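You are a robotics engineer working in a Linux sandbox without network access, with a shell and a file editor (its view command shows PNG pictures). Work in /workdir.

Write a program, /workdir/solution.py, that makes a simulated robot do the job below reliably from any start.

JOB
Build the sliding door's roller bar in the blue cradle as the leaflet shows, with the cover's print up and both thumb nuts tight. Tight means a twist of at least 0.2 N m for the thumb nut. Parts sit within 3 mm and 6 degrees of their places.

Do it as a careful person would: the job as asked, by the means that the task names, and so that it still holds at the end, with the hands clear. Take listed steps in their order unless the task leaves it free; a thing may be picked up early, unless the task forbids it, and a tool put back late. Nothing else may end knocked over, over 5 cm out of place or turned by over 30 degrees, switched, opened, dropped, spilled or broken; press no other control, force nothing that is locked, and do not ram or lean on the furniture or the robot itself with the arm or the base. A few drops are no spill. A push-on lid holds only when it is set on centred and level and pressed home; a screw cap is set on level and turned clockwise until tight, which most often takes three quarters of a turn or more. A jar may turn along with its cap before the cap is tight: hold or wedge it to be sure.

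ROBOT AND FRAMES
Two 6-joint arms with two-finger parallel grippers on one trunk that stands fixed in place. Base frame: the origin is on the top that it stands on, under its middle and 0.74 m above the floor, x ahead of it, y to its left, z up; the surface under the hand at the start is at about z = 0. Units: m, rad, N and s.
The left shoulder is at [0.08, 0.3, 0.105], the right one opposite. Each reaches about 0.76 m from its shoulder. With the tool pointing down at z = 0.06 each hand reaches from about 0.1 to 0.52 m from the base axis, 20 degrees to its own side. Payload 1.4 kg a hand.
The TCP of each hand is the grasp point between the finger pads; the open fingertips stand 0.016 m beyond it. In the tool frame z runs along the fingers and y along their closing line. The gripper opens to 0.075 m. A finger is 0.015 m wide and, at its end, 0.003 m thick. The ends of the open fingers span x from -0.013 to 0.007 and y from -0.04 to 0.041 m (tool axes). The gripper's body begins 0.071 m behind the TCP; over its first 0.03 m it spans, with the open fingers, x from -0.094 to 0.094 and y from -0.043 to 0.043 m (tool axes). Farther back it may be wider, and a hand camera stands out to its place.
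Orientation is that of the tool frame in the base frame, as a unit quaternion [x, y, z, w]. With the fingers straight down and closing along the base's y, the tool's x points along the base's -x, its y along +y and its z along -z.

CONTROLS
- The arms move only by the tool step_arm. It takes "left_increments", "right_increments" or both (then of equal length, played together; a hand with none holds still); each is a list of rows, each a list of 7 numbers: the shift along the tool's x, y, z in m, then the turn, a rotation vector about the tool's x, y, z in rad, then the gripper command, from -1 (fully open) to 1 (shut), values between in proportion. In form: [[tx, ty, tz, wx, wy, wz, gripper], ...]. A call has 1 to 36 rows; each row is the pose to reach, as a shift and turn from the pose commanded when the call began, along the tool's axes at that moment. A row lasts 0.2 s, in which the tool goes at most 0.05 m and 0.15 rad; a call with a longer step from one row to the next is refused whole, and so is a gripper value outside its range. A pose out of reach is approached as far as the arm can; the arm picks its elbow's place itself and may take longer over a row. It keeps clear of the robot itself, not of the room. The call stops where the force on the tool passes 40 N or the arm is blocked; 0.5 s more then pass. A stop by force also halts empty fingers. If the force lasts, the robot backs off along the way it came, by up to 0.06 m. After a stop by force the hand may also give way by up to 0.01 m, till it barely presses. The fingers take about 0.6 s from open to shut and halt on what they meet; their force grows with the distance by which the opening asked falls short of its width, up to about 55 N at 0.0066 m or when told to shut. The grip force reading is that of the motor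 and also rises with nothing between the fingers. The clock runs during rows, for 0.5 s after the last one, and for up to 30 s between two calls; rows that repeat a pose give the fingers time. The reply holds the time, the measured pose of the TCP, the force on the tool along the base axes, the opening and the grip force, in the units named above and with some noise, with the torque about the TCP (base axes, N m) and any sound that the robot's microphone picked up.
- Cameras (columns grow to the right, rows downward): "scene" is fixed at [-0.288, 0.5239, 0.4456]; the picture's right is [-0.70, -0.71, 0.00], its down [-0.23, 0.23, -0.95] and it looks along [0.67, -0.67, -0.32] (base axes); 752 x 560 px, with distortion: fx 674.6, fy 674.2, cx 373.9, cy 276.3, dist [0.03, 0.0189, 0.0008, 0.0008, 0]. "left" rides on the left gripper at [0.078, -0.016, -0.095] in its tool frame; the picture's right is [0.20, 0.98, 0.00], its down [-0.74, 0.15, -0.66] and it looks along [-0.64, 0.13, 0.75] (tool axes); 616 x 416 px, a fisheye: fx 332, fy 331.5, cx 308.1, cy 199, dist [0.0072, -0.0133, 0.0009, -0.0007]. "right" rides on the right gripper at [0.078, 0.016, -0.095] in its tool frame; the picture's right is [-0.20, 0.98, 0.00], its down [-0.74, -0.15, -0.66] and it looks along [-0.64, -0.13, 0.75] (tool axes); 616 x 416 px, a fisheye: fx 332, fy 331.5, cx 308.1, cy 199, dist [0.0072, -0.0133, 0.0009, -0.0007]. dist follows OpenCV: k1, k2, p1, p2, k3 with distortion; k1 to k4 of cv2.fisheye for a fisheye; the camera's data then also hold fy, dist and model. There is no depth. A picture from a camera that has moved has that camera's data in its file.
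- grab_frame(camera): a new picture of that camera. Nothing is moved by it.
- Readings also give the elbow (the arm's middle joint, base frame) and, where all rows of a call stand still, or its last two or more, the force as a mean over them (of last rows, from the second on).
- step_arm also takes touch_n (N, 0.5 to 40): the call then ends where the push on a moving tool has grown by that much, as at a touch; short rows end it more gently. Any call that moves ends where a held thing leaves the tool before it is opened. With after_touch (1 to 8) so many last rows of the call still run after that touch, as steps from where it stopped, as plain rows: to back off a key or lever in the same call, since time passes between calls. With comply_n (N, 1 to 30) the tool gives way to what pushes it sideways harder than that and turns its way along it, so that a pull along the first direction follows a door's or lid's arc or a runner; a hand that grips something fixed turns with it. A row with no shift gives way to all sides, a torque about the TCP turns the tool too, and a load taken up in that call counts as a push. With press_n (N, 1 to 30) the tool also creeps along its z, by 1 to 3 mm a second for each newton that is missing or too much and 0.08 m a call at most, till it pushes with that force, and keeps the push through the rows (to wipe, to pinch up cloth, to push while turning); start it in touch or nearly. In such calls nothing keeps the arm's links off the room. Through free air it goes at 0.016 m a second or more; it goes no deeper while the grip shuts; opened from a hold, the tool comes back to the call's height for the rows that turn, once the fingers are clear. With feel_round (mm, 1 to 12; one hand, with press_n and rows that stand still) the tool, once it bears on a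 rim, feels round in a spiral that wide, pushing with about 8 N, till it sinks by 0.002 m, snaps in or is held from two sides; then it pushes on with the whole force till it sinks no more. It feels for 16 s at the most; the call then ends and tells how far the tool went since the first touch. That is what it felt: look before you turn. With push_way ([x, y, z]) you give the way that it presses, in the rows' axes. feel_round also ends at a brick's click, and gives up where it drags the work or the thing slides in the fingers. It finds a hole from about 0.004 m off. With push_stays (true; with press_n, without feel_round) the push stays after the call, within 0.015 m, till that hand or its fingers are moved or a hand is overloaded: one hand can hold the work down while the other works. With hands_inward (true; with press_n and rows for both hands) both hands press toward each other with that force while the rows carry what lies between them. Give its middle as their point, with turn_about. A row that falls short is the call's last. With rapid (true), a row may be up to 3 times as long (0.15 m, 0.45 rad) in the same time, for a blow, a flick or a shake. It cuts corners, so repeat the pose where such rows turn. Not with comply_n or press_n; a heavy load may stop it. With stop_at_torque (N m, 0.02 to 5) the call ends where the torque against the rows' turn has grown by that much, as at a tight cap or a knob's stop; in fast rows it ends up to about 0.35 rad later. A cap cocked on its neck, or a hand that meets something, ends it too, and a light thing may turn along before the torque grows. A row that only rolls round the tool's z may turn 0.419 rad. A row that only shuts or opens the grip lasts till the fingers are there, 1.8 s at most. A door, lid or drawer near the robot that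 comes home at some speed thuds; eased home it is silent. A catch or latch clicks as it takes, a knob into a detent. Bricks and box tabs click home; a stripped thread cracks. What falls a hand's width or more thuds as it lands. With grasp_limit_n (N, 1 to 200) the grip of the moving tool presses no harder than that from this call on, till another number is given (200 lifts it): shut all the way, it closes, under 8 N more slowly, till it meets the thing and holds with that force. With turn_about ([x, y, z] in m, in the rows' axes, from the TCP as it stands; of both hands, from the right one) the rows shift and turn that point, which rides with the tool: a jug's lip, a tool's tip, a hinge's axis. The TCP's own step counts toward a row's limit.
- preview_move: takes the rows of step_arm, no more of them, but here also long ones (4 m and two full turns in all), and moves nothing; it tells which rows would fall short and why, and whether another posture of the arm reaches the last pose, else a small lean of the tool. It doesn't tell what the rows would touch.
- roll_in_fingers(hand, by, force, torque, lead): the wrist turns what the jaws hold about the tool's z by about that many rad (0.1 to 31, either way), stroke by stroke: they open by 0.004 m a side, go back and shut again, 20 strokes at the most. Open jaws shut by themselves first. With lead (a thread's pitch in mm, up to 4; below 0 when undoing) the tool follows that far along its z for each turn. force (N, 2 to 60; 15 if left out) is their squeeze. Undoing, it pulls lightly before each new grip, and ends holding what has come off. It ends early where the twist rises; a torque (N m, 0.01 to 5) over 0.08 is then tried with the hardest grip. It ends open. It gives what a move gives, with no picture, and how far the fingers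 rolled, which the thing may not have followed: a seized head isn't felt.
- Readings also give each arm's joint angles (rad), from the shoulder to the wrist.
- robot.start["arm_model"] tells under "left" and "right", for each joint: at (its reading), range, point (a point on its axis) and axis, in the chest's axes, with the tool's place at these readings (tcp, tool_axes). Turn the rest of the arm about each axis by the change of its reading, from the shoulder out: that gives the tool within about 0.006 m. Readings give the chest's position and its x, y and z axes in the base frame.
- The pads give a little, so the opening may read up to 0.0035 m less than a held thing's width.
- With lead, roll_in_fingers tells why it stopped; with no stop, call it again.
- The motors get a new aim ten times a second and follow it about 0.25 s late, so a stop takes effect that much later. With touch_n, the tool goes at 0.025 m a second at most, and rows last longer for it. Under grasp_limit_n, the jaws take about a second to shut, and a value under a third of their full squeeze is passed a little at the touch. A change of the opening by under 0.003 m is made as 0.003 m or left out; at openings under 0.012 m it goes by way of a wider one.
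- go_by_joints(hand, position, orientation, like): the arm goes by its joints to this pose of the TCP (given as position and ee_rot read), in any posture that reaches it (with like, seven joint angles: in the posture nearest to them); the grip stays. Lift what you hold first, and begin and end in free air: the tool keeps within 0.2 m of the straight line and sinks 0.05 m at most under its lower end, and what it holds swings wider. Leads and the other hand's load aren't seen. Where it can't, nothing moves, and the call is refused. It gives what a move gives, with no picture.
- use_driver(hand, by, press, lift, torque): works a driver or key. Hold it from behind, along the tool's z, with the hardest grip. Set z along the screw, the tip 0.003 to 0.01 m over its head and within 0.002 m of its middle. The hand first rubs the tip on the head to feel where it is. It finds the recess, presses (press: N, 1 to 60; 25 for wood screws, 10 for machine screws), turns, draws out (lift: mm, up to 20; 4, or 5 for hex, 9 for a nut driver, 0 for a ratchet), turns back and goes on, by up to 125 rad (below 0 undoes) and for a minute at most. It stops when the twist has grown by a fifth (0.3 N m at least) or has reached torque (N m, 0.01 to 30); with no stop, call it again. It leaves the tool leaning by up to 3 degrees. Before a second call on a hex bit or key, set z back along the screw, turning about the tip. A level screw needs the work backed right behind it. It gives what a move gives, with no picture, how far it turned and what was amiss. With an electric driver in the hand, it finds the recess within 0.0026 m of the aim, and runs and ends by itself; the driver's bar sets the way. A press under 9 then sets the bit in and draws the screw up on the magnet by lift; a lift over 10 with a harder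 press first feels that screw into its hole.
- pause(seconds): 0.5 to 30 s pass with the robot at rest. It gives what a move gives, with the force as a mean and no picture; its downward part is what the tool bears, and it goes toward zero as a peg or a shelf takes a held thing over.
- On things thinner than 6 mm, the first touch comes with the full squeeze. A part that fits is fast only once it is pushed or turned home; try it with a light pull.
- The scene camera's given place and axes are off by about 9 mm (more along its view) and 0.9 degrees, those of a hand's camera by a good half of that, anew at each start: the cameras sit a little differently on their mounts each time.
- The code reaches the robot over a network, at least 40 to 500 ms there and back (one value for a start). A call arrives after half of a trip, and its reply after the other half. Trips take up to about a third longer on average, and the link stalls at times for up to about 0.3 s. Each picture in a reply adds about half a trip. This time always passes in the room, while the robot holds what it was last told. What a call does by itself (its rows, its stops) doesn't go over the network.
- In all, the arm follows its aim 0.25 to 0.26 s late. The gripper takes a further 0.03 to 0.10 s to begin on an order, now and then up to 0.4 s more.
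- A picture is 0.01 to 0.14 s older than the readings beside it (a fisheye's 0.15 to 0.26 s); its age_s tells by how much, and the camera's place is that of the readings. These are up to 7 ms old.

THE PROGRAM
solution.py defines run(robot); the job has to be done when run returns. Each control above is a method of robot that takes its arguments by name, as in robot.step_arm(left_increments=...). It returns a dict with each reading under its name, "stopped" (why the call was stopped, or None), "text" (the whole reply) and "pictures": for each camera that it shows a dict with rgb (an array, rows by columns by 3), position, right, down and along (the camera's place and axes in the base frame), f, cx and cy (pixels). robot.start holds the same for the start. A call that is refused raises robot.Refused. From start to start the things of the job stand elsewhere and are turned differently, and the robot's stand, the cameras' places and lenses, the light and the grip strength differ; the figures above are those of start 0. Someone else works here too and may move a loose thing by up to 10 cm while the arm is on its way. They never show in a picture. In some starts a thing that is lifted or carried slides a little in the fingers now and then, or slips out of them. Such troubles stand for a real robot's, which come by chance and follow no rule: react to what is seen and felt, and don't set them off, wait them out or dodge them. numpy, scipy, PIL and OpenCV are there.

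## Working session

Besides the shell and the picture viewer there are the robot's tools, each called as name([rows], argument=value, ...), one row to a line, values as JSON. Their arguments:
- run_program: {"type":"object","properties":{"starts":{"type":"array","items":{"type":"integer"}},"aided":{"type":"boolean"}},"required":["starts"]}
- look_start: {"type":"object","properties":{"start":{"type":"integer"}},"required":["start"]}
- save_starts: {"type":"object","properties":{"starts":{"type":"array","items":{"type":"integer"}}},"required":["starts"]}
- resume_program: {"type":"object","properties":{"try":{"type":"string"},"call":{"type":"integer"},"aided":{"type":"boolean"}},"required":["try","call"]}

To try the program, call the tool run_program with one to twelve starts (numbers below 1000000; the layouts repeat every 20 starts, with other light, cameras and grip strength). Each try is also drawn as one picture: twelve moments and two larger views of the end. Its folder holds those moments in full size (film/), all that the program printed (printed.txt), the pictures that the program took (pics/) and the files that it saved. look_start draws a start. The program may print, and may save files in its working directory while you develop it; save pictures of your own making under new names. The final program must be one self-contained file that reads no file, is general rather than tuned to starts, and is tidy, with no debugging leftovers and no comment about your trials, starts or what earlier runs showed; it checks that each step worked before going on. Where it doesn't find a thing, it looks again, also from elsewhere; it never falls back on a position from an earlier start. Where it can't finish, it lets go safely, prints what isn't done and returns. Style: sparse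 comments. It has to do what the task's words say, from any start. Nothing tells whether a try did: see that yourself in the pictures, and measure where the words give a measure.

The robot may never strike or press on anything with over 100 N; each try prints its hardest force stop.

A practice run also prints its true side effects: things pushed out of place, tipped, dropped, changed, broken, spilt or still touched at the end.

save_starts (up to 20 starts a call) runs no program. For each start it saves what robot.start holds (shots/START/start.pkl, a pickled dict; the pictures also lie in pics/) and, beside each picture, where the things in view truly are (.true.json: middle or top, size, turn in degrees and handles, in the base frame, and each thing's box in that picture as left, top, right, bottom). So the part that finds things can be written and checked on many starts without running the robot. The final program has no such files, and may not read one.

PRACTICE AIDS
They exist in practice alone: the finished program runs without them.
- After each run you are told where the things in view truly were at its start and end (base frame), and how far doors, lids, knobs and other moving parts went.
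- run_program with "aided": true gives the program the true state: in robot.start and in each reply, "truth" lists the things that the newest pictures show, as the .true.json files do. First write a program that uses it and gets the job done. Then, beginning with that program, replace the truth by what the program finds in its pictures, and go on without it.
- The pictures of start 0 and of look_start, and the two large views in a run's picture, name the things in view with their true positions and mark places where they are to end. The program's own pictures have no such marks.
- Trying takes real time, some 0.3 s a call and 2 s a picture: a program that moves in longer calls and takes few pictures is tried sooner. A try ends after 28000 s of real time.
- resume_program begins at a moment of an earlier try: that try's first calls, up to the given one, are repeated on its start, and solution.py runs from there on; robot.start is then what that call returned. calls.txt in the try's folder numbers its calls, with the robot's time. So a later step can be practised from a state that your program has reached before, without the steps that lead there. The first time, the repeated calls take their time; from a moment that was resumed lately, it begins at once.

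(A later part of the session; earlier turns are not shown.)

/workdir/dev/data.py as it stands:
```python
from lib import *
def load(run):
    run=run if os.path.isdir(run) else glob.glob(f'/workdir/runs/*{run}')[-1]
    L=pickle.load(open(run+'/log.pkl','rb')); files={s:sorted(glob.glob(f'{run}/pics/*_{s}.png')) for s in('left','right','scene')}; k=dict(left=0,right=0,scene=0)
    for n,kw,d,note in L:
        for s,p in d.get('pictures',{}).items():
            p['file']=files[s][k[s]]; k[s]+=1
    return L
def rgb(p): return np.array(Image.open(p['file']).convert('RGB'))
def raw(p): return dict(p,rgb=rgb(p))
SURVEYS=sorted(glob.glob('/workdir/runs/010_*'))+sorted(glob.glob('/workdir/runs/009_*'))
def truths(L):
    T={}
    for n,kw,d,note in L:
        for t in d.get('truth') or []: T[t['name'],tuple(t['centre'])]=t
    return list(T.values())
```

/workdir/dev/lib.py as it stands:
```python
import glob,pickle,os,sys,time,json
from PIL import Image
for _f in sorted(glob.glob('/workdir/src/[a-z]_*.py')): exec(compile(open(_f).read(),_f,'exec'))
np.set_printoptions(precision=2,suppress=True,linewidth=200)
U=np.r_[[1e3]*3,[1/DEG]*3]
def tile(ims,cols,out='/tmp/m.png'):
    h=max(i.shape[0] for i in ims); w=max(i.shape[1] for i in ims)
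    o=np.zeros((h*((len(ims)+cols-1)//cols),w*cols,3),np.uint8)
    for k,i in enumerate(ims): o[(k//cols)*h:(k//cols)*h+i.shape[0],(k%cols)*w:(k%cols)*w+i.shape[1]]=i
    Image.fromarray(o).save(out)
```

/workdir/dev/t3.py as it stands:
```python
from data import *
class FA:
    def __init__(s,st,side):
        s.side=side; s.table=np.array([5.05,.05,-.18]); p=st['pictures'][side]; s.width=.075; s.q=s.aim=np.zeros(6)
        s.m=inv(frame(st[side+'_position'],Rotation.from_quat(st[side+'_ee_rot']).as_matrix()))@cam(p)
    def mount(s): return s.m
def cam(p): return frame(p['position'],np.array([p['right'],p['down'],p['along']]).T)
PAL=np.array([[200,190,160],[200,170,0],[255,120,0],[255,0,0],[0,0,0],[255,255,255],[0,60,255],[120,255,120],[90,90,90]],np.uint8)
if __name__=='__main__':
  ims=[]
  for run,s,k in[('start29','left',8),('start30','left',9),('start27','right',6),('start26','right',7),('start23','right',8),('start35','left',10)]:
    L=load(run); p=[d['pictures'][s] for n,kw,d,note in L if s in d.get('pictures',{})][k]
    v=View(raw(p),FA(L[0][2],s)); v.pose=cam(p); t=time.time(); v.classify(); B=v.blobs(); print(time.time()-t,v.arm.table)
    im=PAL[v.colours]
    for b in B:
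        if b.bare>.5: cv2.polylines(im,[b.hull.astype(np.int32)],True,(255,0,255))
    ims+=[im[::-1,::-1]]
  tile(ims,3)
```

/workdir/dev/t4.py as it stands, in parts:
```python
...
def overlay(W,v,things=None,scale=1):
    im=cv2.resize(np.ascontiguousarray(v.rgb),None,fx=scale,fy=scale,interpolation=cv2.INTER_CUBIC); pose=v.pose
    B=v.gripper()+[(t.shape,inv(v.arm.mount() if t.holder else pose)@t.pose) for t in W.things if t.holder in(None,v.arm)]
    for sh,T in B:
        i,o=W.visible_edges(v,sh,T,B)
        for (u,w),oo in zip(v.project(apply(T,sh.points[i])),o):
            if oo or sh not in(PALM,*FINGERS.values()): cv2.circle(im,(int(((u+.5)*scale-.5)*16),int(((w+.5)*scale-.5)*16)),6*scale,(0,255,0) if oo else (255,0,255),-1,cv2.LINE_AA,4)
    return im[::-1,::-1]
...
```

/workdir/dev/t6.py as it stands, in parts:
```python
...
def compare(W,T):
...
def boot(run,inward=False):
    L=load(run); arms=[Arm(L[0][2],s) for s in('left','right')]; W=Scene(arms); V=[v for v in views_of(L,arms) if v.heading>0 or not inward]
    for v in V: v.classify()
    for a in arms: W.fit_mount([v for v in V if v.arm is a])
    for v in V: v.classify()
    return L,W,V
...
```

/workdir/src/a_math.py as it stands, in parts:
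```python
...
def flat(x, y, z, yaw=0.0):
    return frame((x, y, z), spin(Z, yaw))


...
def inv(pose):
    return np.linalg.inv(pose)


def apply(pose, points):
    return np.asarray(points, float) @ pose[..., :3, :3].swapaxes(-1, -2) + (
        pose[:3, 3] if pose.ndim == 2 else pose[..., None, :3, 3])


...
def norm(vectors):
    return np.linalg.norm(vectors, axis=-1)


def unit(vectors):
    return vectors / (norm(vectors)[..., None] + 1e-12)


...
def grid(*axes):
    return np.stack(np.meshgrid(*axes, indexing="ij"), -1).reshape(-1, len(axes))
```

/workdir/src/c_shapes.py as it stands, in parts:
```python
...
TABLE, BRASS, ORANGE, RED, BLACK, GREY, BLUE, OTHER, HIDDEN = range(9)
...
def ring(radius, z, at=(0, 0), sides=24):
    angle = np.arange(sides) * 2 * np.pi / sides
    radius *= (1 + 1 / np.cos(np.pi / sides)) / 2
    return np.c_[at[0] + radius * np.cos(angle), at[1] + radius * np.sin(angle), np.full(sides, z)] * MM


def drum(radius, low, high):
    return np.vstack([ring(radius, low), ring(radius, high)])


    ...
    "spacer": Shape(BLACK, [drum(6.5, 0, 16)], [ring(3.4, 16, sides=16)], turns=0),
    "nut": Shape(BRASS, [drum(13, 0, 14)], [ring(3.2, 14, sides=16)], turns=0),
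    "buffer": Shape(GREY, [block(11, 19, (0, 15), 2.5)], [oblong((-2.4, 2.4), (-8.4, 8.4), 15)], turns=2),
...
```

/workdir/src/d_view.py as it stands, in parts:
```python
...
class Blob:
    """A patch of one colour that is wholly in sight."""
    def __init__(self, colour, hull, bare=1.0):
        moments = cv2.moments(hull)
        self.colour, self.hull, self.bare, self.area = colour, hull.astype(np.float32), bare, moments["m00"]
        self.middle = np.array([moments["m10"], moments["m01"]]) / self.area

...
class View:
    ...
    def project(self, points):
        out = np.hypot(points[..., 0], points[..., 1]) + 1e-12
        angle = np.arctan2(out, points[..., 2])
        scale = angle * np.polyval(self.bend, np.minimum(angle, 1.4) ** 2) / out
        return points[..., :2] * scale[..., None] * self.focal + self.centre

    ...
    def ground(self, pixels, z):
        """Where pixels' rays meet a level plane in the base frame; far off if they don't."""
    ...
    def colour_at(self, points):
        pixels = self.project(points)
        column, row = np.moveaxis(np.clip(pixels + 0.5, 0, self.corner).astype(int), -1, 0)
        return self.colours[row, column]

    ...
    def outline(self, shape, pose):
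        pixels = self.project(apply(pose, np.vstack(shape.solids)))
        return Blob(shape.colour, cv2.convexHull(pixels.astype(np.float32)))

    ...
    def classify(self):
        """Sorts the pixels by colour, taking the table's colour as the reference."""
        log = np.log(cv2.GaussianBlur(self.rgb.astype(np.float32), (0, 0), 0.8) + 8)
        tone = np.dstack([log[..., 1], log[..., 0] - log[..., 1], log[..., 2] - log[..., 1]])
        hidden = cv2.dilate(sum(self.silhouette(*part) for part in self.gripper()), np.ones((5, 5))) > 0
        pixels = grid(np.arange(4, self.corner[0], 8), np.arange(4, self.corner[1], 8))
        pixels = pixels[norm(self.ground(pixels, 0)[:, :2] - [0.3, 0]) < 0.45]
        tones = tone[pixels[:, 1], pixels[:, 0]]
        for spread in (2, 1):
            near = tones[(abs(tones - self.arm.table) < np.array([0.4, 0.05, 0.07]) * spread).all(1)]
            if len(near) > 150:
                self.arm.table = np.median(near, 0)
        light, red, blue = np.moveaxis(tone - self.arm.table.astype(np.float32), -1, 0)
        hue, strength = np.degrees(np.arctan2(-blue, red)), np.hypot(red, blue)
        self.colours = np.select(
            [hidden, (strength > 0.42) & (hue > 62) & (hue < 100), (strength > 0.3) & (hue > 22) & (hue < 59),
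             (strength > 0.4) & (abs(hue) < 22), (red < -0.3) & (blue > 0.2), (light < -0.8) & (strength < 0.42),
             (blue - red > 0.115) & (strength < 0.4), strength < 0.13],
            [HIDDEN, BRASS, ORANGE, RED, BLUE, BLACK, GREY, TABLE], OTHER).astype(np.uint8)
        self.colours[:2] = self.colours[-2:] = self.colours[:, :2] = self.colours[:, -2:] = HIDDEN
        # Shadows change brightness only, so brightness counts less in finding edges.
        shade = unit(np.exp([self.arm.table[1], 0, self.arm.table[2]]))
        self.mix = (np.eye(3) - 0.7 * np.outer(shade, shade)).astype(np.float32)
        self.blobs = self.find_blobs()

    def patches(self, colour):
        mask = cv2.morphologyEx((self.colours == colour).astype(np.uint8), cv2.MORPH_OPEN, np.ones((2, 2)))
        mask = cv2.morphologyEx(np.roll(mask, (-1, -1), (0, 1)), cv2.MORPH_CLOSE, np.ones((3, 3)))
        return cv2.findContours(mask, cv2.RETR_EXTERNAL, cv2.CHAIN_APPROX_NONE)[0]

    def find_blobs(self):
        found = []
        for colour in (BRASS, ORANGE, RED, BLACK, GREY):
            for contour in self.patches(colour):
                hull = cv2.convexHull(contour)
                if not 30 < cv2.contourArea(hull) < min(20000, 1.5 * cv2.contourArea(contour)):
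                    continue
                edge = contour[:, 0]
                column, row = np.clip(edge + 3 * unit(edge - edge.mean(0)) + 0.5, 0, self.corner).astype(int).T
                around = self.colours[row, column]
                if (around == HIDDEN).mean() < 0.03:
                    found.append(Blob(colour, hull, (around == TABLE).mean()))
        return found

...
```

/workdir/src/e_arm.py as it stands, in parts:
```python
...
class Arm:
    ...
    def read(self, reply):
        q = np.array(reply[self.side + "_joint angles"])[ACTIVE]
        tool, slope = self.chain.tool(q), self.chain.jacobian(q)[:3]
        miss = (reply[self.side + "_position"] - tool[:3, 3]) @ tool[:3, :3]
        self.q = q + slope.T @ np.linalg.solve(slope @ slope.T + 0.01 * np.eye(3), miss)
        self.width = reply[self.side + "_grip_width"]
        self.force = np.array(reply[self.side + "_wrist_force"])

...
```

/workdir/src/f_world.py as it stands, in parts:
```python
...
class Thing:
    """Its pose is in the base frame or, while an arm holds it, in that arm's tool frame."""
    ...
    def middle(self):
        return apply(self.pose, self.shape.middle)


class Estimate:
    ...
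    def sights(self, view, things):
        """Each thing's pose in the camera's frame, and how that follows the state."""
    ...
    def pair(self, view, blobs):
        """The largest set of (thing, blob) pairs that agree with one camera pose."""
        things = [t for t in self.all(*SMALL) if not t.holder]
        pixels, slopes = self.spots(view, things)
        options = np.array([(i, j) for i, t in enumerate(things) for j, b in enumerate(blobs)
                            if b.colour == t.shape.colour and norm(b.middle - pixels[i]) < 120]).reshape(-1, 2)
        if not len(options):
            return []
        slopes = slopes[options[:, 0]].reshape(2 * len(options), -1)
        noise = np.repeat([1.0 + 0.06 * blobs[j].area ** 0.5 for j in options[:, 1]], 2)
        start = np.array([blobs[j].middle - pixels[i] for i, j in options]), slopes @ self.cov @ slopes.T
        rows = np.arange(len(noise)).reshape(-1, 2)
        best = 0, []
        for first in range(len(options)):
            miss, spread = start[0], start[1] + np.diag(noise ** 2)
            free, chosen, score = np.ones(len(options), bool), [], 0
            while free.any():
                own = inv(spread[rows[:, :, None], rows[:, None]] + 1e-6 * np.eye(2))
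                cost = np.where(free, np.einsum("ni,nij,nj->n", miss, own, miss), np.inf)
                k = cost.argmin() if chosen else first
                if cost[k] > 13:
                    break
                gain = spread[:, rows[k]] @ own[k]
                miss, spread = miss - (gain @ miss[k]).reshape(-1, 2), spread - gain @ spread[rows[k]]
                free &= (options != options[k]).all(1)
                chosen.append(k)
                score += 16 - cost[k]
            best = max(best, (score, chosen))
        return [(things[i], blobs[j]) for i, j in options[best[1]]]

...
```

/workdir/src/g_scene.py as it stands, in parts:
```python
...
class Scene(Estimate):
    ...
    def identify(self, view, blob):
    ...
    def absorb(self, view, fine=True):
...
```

```bash
cd /workdir/dev; python3 - <<'E'
from t6 import *
for r in ('start26','start37'):
  for t in truths(load(r)): print(t)
E
cat models.py | head -45
```

```text
{'name': 'axle plate', 'centre': [0.212, 0.131, 0.031], 'size': [0.31, 0.046, 0.036], 'yaw': 178.0, 'tilt': 5, 'foot_top_z': [0.0, 0.062]}
{'name': 'flanged bush', 'centre': [0.523, -0.148, 0.008], 'size': [0.019, 0.019, 0.015], 'yaw': 28.0, 'tilt': 0, 'foot_top_z': [0.0, 0.015]}
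{'name': 'grooved wheel', 'centre': [0.202, -0.541, 0.006], 'size': [0.035, 0.035, 0.012], 'yaw': 135.0, 'tilt': 0, 'foot_top_z': [0.0, 0.012]}
{'name': 'flanged bush', 'centre': [0.613, 0.004, 0.008], 'size': [0.019, 0.019, 0.015], 'yaw': -64.0, 'tilt': 0, 'foot_top_z': [0.0, 0.015]}
{'name': 'grooved wheel', 'centre': [0.139, -0.401, 0.006], 'size': [0.035, 0.035, 0.012], 'yaw': 80.0, 'tilt': 0, 'foot_top_z': [0.0, 0.012]}
{'name': 'flanged bush', 'centre': [0.249, -0.022, 0.008], 'size': [0.019, 0.019, 0.015], 'yaw': 75.0, 'tilt': 0, 'foot_top_z': [0.0, 0.015]}
{'name': 'grooved wheel', 'centre': [0.352, -0.523, 0.006], 'size': [0.035, 0.035, 0.012], 'yaw': 6.0, 'tilt': 0, 'foot_top_z': [0.0, 0.012]}
{'name': 'flanged bush', 'centre': [0.506, 0.147, 0.008], 'size': [0.019, 0.019, 0.015], 'yaw': 31.0, 'tilt': 0, 'foot_top_z': [0.0, 0.015]}
{'name': 'grooved wheel', 'centre': [0.18, -0.331, 0.006], 'size': [0.035, 0.035, 0.012], 'yaw': -157.0, 'tilt': 0, 'foot_top_z': [0.0, 0.012]}
{'name': 'spacer sleeve', 'centre': [0.483, 0.095, 0.008], 'size': [0.013, 0.013, 0.016], 'yaw': -100.0, 'tilt': 0, 'foot_top_z': [0.0, 0.016]}
{'name': 'end buffer', 'centre': [0.446, -0.229, 0.008], 'size': [0.022, 0.038, 0.015], 'yaw': -104.0, 'tilt': 0, 'foot_top_z': [0.0, 0.015]}
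{'name': 'spacer sleeve', 'centre': [0.254, -0.116, 0.008], 'size': [0.013, 0.013, 0.016], 'yaw': -38.0, 'tilt': 0, 'foot_top_z': [0.0, 0.016]}
{'name': 'track guide', 'centre': [0.236, -0.167, 0.008], 'size': [0.032, 0.044, 0.015], 'yaw': 172.0, 'tilt': 0, 'foot_top_z': [0.0, 0.015]}
{'name': 'cover plate', 'centre': [0.48, -0.42, 0.016], 'size': [0.31, 0.046, 0.004], 'yaw': -98.0, 'tilt': 0, 'foot_top_z': [0.014, 0.018]}
{'name': 'thumb nut', 'centre': [0.393, -0.367, 0.007], 'size': [0.026, 0.026, 0.014], 'yaw': -149.0, 'tilt': 0, 'foot_top_z': [0.0, 0.014]}
{'name': 'thumb nut', 'centre': [0.294, -0.468, 0.007], 'size': [0.026, 0.026, 0.014], 'yaw': -4.0, 'tilt': 0, 'foot_top_z': [0.0, 0.014]}
{'name': 'end buffer', 'centre': [0.17, 0.123, 0.008], 'size': [0.022, 0.038, 0.015], 'yaw': -44.0, 'tilt': 1, 'foot_top_z': [0.0, 0.015]}
{'name': 'axle plate', 'centre': [0.668, 0.528, 0.018], 'size': [0.31, 0.046, 0.036], 'yaw': -22.0, 'tilt': 0, 'foot_top_z': [0.0, 0.036]}
{'name': 'flanged bush', 'centre': [0.631, 0.329, 0.008], 'size': [0.019, 0.019, 0.015], 'yaw': -130.0, 'tilt': 0, 'foot_top_z': [0.0, 0.015]}
{'name': 'grooved wheel', 'centre': [0.3, 0.177, 0.006], 'size': [0.035, 0.035, 0.012], 'yaw': -121.0, 'tilt': 0, 'foot_top_z': [0.0, 0.012]}
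{'name': 'flanged bush', 'centre': [0.501, 0.168, 0.008], 'size': [0.019, 0.019, 0.015], 'yaw': -135.0, 'tilt': 0, 'foot_top_z': [0.0, 0.015]}
{'name': 'grooved wheel', 'centre': [0.035, 0.114, 0.006], 'size': [0.035, 0.035, 0.012], 'yaw': -8.0, 'tilt': 0, 'foot_top_z': [0.0, 0.012]}
{'name': 'flanged bush', 'centre': [0.362, 0.323, 0.008], 'size': [0.019, 0.019, 0.015], 'yaw': 56.0, 'tilt': 0, 'foot_top_z': [0.0, 0.015]}
{'name': 'grooved wheel', 'centre': [0.233, 0.127, 0.006], 'size': [0.035, 0.035, 0.012], 'yaw': 140.0, 'tilt': 0, 'foot_top_z': [0.0, 0.012]}
{'name': 'flanged bush', 'centre': [0.481, 0.408, 0.008], 'size': [0.019, 0.019, 0.015], 'yaw': -54.0, 'tilt': 0, 'foot_top_z': [0.0, 0.015]}
{'name': 'grooved wheel', 'centre': [0.265, 0.271, 0.006], 'size': [0.035, 0.035, 0.012], 'yaw': 117.0, 'tilt': 0, 'foot_top_z': [0.0, 0.012]}
{'name': 'spacer sleeve', 'centre': [0.558, 0.382, 0.008], 'size': [0.013, 0.013, 0.016], 'yaw': 150.0, 'tilt': 0, 'foot_top_z': [0.0, 0.016]}
{'name': 'end buffer', 'centre': [0.523, 0.482, 0.008], 'size': [0.022, 0.038, 0.015], 'yaw': -135.0, 'tilt': 0, 'foot_top_z': [0.0, 0.015]}
{'name': 'spacer sleeve', 'centre': [0.43, 0.412, 0.008], 'size': [0.013, 0.013, 0.016], 'yaw': 126.0, 'tilt': 0, 'foot_top_z': [0.0, 0.016]}
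{'name': 'end buffer', 'centre': [0.354, 0.452, 0.008], 'size': [0.022, 0.038, 0.015], 'yaw': -161.0, 'tilt': 0, 'foot_top_z': [0.0, 0.015]}
{'name': 'track guide', 'centre': [0.415, 0.301, 0.008], 'size': [0.032, 0.044, 0.015], 'yaw': 108.0, 'tilt': 0, 'foot_top_z': [0.0, 0.015]}
{'name': 'cover plate', 'centre': [0.335, -0.036, 0.016], 'size': [0.31, 0.046, 0.004], 'yaw': -153.0, 'tilt': 0, 'foot_top_z': [0.014, 0.018]}
{'name': 'thumb nut', 'centre': [0.474, 0.1, 0.007], 'size': [0.026, 0.026, 0.014], 'yaw': 148.0, 'tilt': 0, 'foot_top_z': [0.0, 0.014]}
from shp import *
def chamf(x,y,z,c):
    return np.array([[sx*(x/2-a),sy*(y/2-b),h] for sx in(-1,1) for sy in(-1,1) for a,b in((c,0),(0,c)) for h in z],float)*MM
def cradle(d):
    S=[box((-d['L'],d['L']),(-d['W'],d['W']),(0,d['H']))]
    for s in(-1,1):
        xs=(s*(d['sx']-d['sw']),s*(d['sx']+d['sw']))
        S.append(box(xs,(-d['sy'],d['sy']),(d['H'],d['sz'])))
        for u in(-1,1):
            S.append(np.array([[x,u*y,z] for x in xs for y,z in[(d['li'],d['sz']),(d['li'],d['lz0']),(d['lm'],d['lz']),(d['sy'],d['lz']),(d['sy'],d['sz'])]])*MM)
        S.append(box((s*d['e0'],s*d['e1']),(-d['ew'],d['ew']),(d['H'],d['sz'])))
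        S.append(np.array([[s*x,y,z] for y in(-d['ew'],d['ew']) for x,z in[(d['ei'],d['sz']),(d['ei'],d['lz0']),(d['em'],d['lz']),(d['e1'],d['lz']),(d['e1'],d['sz'])]])*MM)
    return S,[rect((-d['lx'],d['lx']),(d['ly0'],d['ly1']),d['H']+.2)]
CR=dict(L=170,W=40,H=8,sx=75,sw=7,sy=30.5,sz=24,li=23.6,lz0=26,lm=26.2,lz=28.5,e0=140,e1=162.6,ew=12,ei=155.6,em=158.6,lx=50,ly0=-38.5,ly1=-25.2)
def plate(d):
    S=[box((-d['L'],d['L']),(-d['W'],d['W']),(0,d['H']))]
    for s in(-1,1):
        for x in(d['a1'],d['a2']): S.append(np.vstack([drum(d['ar'],d['H'],d['az']-d['ac'],(s*x,d['ay']),16),ring(d['at'],d['az'],(s*x,d['ay']),16)]))
        S.append(np.vstack([drum(d['sr'],d['H'],d['sz']-1,(s*d['sx'],d['sy']),16),ring(d['sr']-1,d['sz'],(s*d['sx'],d['sy']),16)]))
        S.append(box((s*d['tx']-d['tt'],s*d['tx']+d['tt']),(-d['tw'],d['tw']),(d['H'],d['tz'])))
    S.append(box((-d['mw'],d['mw']),(d['my']-d['tt'],d['my']+d['tt']),(d['H'],d['tz'])))
    return S,[]
PL=dict(L=155,W=23,H=4,a1=45,a2=105,ay=-10,ar=4,az=25,ac=1.5,at=2.7,sx=75,sy=12,sr=3,sz=36,tx=142,tt=2,tw=8,tz=15,mw=8,my=0)
def cover(d):
    return [box((-d['L'],d['L']),(-d['W'],d['W']),(0,d['H']))],[ring(d['ar'],d['H'],(s*x,d['ay']),16) for s in(-1,1) for x in(d['a1'],d['a2'])]+[ring(d['sr'],d['H'],(s*d['sx'],d['sy']),16) for s in(-1,1)]
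CV=dict(L=155,W=23,H=4,a1=45,a2=105,ay=-10,ar=4.4,sx=75,sy=12,sr=3.4)
def bush(d): return [drum(d['R'],0,d['h']),drum(d['r'],d['h'],d['H'])],[ring(d['i'],d['H'],n=16)]
BU=dict(R=9.5,h=2,r=7,H=15,i=4.3)
def wheel(d): return [drum(d['R'],0,d['h']),drum(d['R'],d['H']-d['h'],d['H']),drum(d['R']-3.5,d['h'],d['H']-d['h'])],[ring(d['i'],d['H'])]
WH=dict(R=17.5,h=2.5,H=12,i=7.5)
def can(d): return [drum(d['R'],0,d['H'])],[ring(d['i'],d['H'],n=16)]
SP=dict(R=6.5,H=16,i=3.5); NU=dict(R=13,H=14,i=3.5)
def buffer(d): return [chamf(d['x'],d['y'],(0,d['H']),d['c'])],[rect((-d['sx'],d['sx']),(d['so']-d['sy'],d['so']+d['sy']),d['H'])]
BF=dict(x=22,y=38,H=15,c=2,sx=2.5,sy=9,so=0)
def guide(d): return [chamf(d['x'],d['y'],(0,d['H']),d['c'])+[0,d['by']*MM,0],box((-d['nx'],d['nx']),(d['ny'],-d['y']/2+d['by']),(d['z0'],d['z1']))],[rect((-d['sx'],d['sx']),(-d['sy'],d['sy']),d['H'])]
GD=dict(x=32,y=26,by=0,H=15,c=1.5,nx=10,ny=-31,z0=4,z1=11,sx=9,sy=2.5)
KINDS={'cradle':(cradle,CR,6),'axle plate':(plate,PL,5),'cover plate':(cover,CV,6),'flanged bush':(bush,BU,3),'grooved wheel':(wheel,WH,3),'spacer sleeve':(can,SP,3),'thumb nut':(can,NU,3),'end buffer':(buffer,BF,3),'track guide':(guide,GD,3)}
def build(k,d=None):
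    f,d0,st=KINDS[k]; return Shape(*f(d or d0),step=st*MM)
def verts(k,d):
    S,M=KINDS[k][0](d); return np.vstack(S+M)
```

```bash
cd /workdir; python3 - <<'E'
p='/workdir/src/d_view.py'; s=open(p).read()
s=s.replace("(hue > 62) & (hue < 100), (strength > 0.3) & (hue > 22) & (hue < 59),","(hue > 65) & (hue < 100), (strength > 0.3) & (hue > 20) & (hue < 63),")
s=s.replace("(abs(hue) < 22)","(abs(hue) < 20)").replace("(light < -0.8) & (strength < 0.42)","(light < -0.75) & (strength < 0.36)")
s=s.replace("""        mask = cv2.morphologyEx((self.colours == colour).astype(np.uint8), cv2.MORPH_OPEN, np.ones((2, 2)))
        mask = cv2.morphologyEx(np.roll(mask, (-1, -1), (0, 1)), cv2.MORPH_CLOSE, np.ones((3, 3)))
        return""","""        mask = (self.colours == colour) | (self.colours == BLACK) & (colour == GREY)
        mask = cv2.morphologyEx(mask.astype(np.uint8), cv2.MORPH_OPEN, np.ones((3, 3)))
        return""")
s=s.replace("found.append(Blob(colour, hull, (around == TABLE).mean()))","found.append(Blob(colour, hull + 0.7 * unit(hull - edge.mean(0)), (around == TABLE).mean()))")
s=s.replace("""        moments = cv2.moments(hull)
        self.colour, self.hull, self.bare, self.area = colour, hull.astype(np.float32), bare, moments["m00"]
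""","""        self.colour, self.hull, self.bare = colour, cv2.convexHull(hull.astype(np.float32)), bare
        moments = cv2.moments(self.hull)
        self.area = moments["m00"]
""")
s=s.replace("""        pixels = self.project(apply(pose, np.vstack(shape.solids)))
        return Blob(shape.colour, cv2.convexHull(pixels.astype(np.float32)))""","""        return Blob(shape.colour, self.project(apply(pose, np.vstack(shape.solids))))""")
open(p,'w').write(s)
E
cd dev; python3 t8.py | grep ident; cat > t9.py <<'E'
from t6 import *
ims=[]
for run in ['start26','start37']:
    L,W,V=boot(run)
    for k in('nut','bush','spacer'):
      C=[(b.area,v,b) for v in V for b in v.blobs if b.bare>.5 and b.colour==SHAPES[k].colour and W.identify(v,b)[0]>.7 and (W.identify(v,b)[1]==k)]
      for _,v,b in sorted(C,key=lambda c:-c[0])[:2]:
        pose=flat(*v.ground(b.middle,SHAPES[k].middle[2])-SHAPES[k].middle); W.things=[Thing(k,pose)]; im=overlay(W,v,scale=6)[::-1,::-1]; x,y=(b.middle*6).astype(int); ims.append(im[max(0,y-160):y+160,max(0,x-160):x+160][::-1,::-1])
tile(ims,4)
E
python3 t9.py
```

```text
wheel 327 ident 1.0 fit [0.73 0.86 0.93 0.96]
spacer 170 ident 1.0 fit [0.63 0.74 0.87 0.94]
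bush 342 ident 1.0 fit [0.49 0.61 0.83 0.94]
buffer 143 ident 1.0 fit [0.75 0.86 0.92 0.95]
guide 81 ident 1.0 fit [0.8  0.87 0.92 0.95]
nut 155 ident 0.72 fit [0.58 0.69 0.8  0.87]
```

View /tmp/m.png

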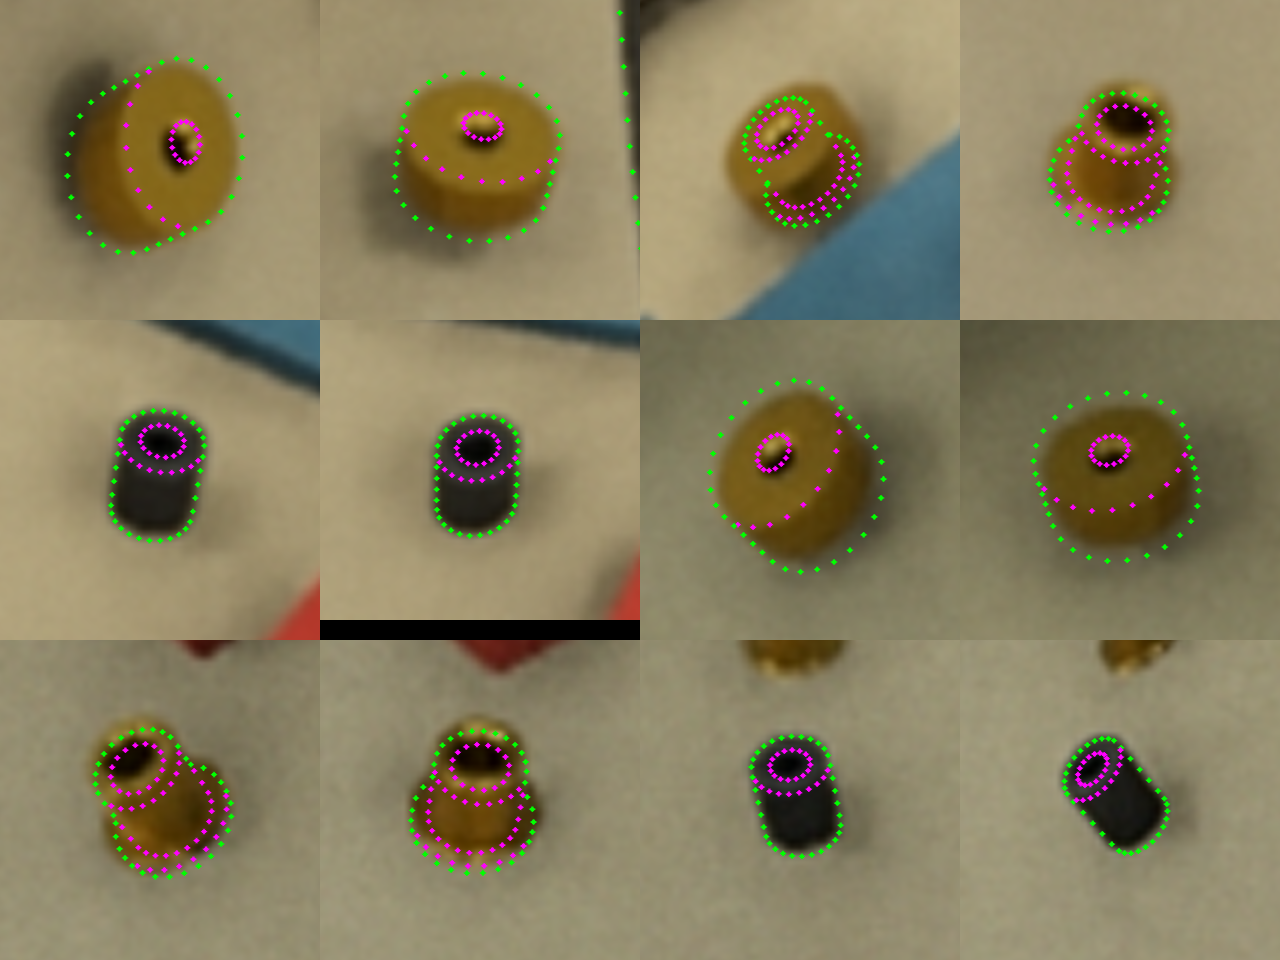

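```bash
cd /workdir/dev; cat > t9.py <<'E'
from lib import *
ims=[]
for k in range(20):
    f=f'../shots/{k}/pics/000_scene'
    im=np.array(Image.open(f+'.png').convert('RGB')); J=json.load(open(f+'.true.json')); J=J if isinstance(J,list) else J.get('things',J)
    for t in J:
        if t['name']=='thumb nut':
            l,tp,r,b=t['box']; 
            if r-l>20:
                x,y=(l+r)//2,(tp+b)//2; c=im[max(0,y-20):y+20,max(0,x-25):x+25]; ims.append((r-l,cv2.resize(c,None,fx=6,fy=6,interpolation=cv2.INTER_CUBIC)))
tile([i for _,i in sorted(ims,key=lambda a:-a[0])[:8]],4)
E
python3 t9.py; ls ../shots/0/pics; ls ../runs ../pics | head -60
```

```text
000_left.json
000_left.png
000_left.true.json
000_right.json
000_right.png
000_right.true.json
000_scene.json
000_scene.png
000_scene.true.json
../pics:

../runs:
002_start18
003_start18
004_start18
005_start18
005_start38
006_start13
006_start18
007_start18
008_start38
009_start0
009_start1
009_start12
009_start4
010_start22
010_start23
010_start25
010_start26
010_start27
010_start28
010_start29
010_start30
010_start33
010_start35
010_start37
010_start39Traceback (most recent call last):
  File "/workdir/dev/t9.py", line 8, in <module>
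    l,tp,r,b=t['box'];
             ~^^^^^^^
KeyError: 'box'
```

View /tmp/m.png

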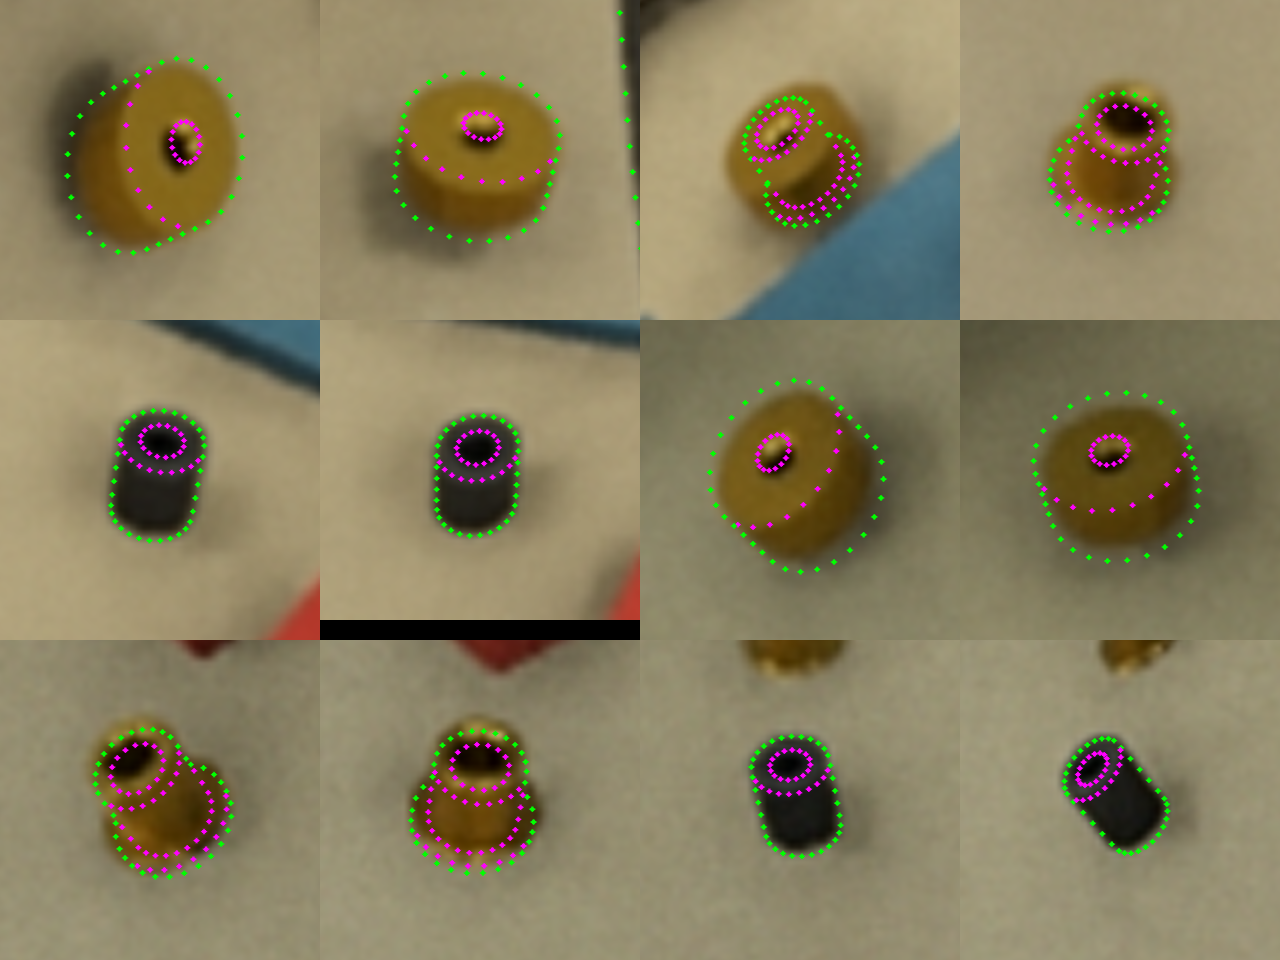

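```bash
cd /workdir/dev; head -c 500 ../shots/0/pics/000_scene.true.json; K=$(python3 -c "
import json;J=json.load(open('../shots/0/pics/000_scene.true.json'));J=J if isinstance(J,list) else J.get('things',J);print([k for k in J[0] if 'box' in k][0])"); sed -i "s/t\['box'\]/map(int,t['$K'])/" t9.py; python3 t9.py
```

```text
{"time_s": 0.0, "things": [{"name": "axle plate", "centre": [0.462, 0.161, 0.025], "size": [0.31, 0.046, 0.036], "yaw": 23.0, "tilt": 22, "foot_top_z": [0.0, 0.051], "box": [52, 362, 268, 433]}, {"name": "flanged bush", "centre": [0.508, -0.205, 0.008], "size": [0.019, 0.019, 0.015], "yaw": 106.0, "tilt": 0, "foot_top_z": [0.0, 0.015], "box": [331, 309, 343, 321]}, {"name": "grooved wheel", "centre": [0.365, -0.543, 0.006], "size": [0.035, 0.035, 0.012], "yaw": -167.0, "tilt": 0, "foot_top_z": [Traceback (most recent call last):
  File "/workdir/dev/t9.py", line 8, in <module>
    l,tp,r,b=map(int,t['box']);
                     ~^^^^^^^
KeyError: 'box'
```

View /tmp/m.png

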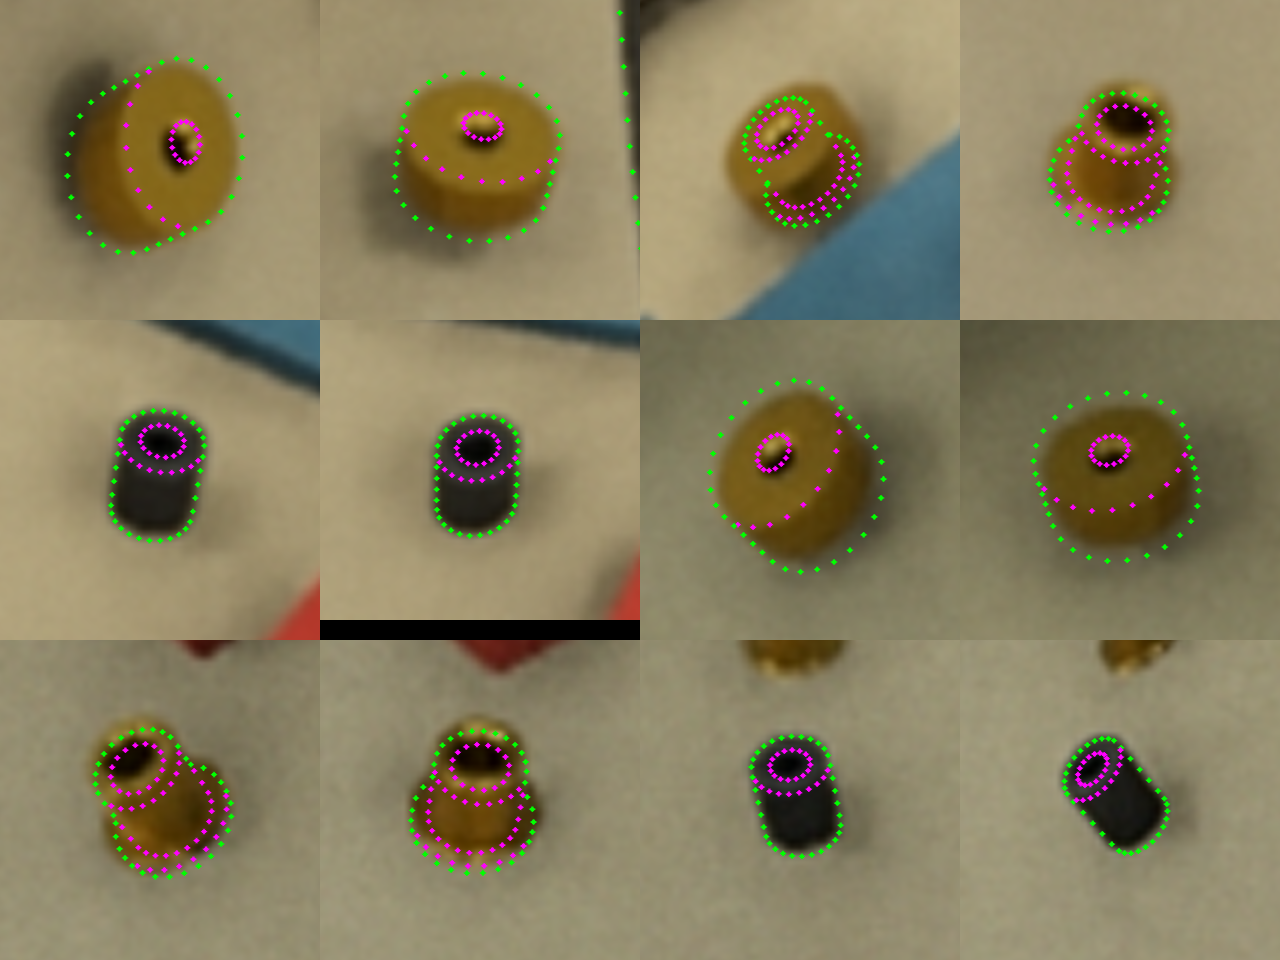

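```bash
cd /workdir/dev; rm /tmp/m.png; sed -i "s/if t\['name'\]=='thumb nut':/if t['name']=='thumb nut' and 'box' in t:/" t9.py; python3 t9.py
```

```text
(no output)
```

View /tmp/m.png

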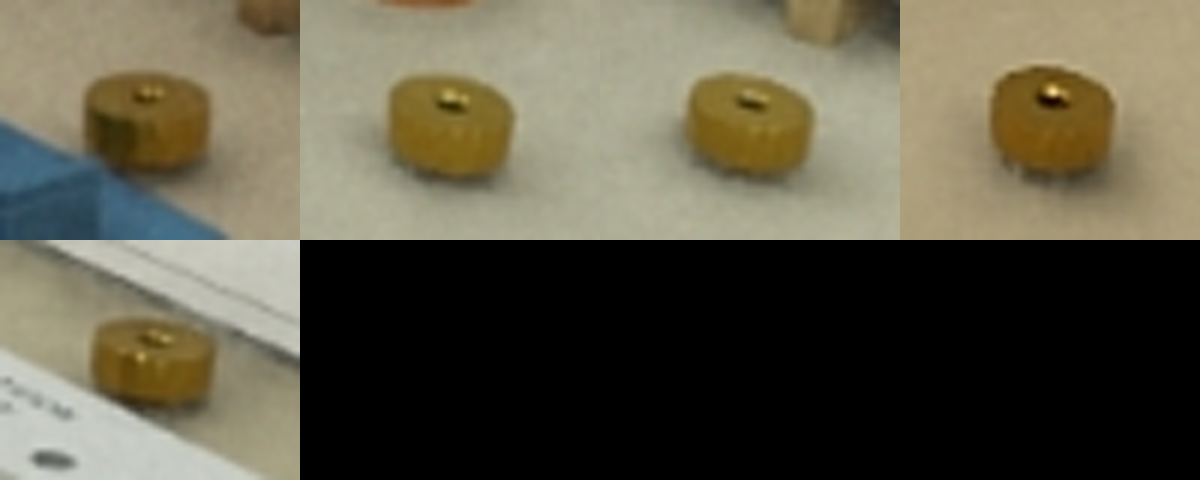

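```bash
cd /workdir; python3 - <<'E'
p='/workdir/src/c_shapes.py'; s=open(p).read()
s=s.replace('[drum(13, 0, 14)], [ring(3.2, 14, sides=16)]','[drum(6, 0, 3), drum(12.5, 3, 14)], [ring(3.2, 14, sides=16)]')
open(p,'w').write(s)
p='/workdir/src/f_world.py'; s=open(p).read()
s=s.replace('''        options = np.array([(i, j) for i, t in enumerate(things) for j, b in enumerate(blobs)
                            if b.colour == t.shape.colour and norm(b.middle - pixels[i]) < 120]).reshape(-1, 2)
''','''        areas = [view.outline(t.shape, inv(view.pose) @ t.pose).area for t in things]
        options = np.array([(i, j) for i, t in enumerate(things) for j, b in enumerate(blobs)
                            if b.colour == t.shape.colour and 0.68 < b.area / areas[i] < 1.4
                            and norm(b.middle - pixels[i]) < 120]).reshape(-1, 2)
''')
open(p,'w').write(s)
E
cat > dev/t10.py <<'E'
from t6 import *
from t3 import PAL
def coarse(run,inward=False):
    L,W,V=boot(run,inward); todo=list(V)
    while todo:
        v=max(todo,key=lambda v:(len(W.pair(v,v.blobs)),sum(b.bare>.5 for b in v.blobs))); todo.remove(v); W.absorb(v)
    for v in V: list(W.sights(v,[]))
    return L,W,V
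if __name__=='__main__':
  C=grid(np.arange(-.3,1,.005),np.arange(-.9,.9,.005),[0.]).reshape(260,360,3); ims=[]
  for run in SURVEYS:
    L,W,V=coarse(run); print(run[-7:],compare(W,truths(L)))
    N=np.zeros((260,360,9))
    for v in V:
        P=apply(inv(v.pose),C); c=v.colour_at(P); c[norm(P)>.65]=HIDDEN; N+=c[...,None]==np.arange(9)
    N[...,HIDDEN]=1e-3; ims.append((N@PAL/N.sum(2,keepdims=True)).astype(np.uint8)[::-1,::-1])
  tile(ims,4)
E
cd dev; python3 t10.py
```

```text
start22 +buffer(1) | err mean [-3.31  0.81] sd [4.74 2.86]
start23 -bush +bush(2) +buffer(1) | err mean [ 7.98 -1.17] sd [1.26 1.55]
start25 +nut(6) +spacer(1) | err mean [0.6  3.99] sd [5.22 2.28]
start26 -bush -buffer | err mean [-3.02 -1.67] sd [2.92 2.21]
start27 -wheel -buffer -buffer | err mean [-5.89 -9.2 ] sd [7.42 5.21]
start28  | err mean [7.09 3.94] sd [7.68 3.49]
start29 -bush -bush -buffer -spacer -nut -wheel | err mean [-1.34  0.  ] sd [6.17 3.5 ]
start30 -bush -buffer | err mean [6.59 2.07] sd [1.73 1.01]
start33 -buffer | err mean [-15.68  -5.62] sd [3.32 1.71]
start35 -bush | err mean [-8.66  0.07] sd [3.23 1.64]
start37 -bush +nut(8) | err mean [7.18 1.63] sd [2.62 1.05]
start39 -wheel +nut(5) +buffer(1) | err mean [6.32 5.9 ] sd [3.19 2.78]
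_start0 -wheel | err mean [-7.99 -1.35] sd [5.65 2.83]
_start1 -bush -spacer -buffer +nut(6) | err mean [-17.03   2.86] sd [2.85 3.59]
start12 -bush +nut(6) | err mean [-6.86 -0.74] sd [2.78 1.55]
_start4 -wheel -guide -nut +nut(4) +buffer(1) | err mean [8.69 2.45] sd [4.71 3.31]
```

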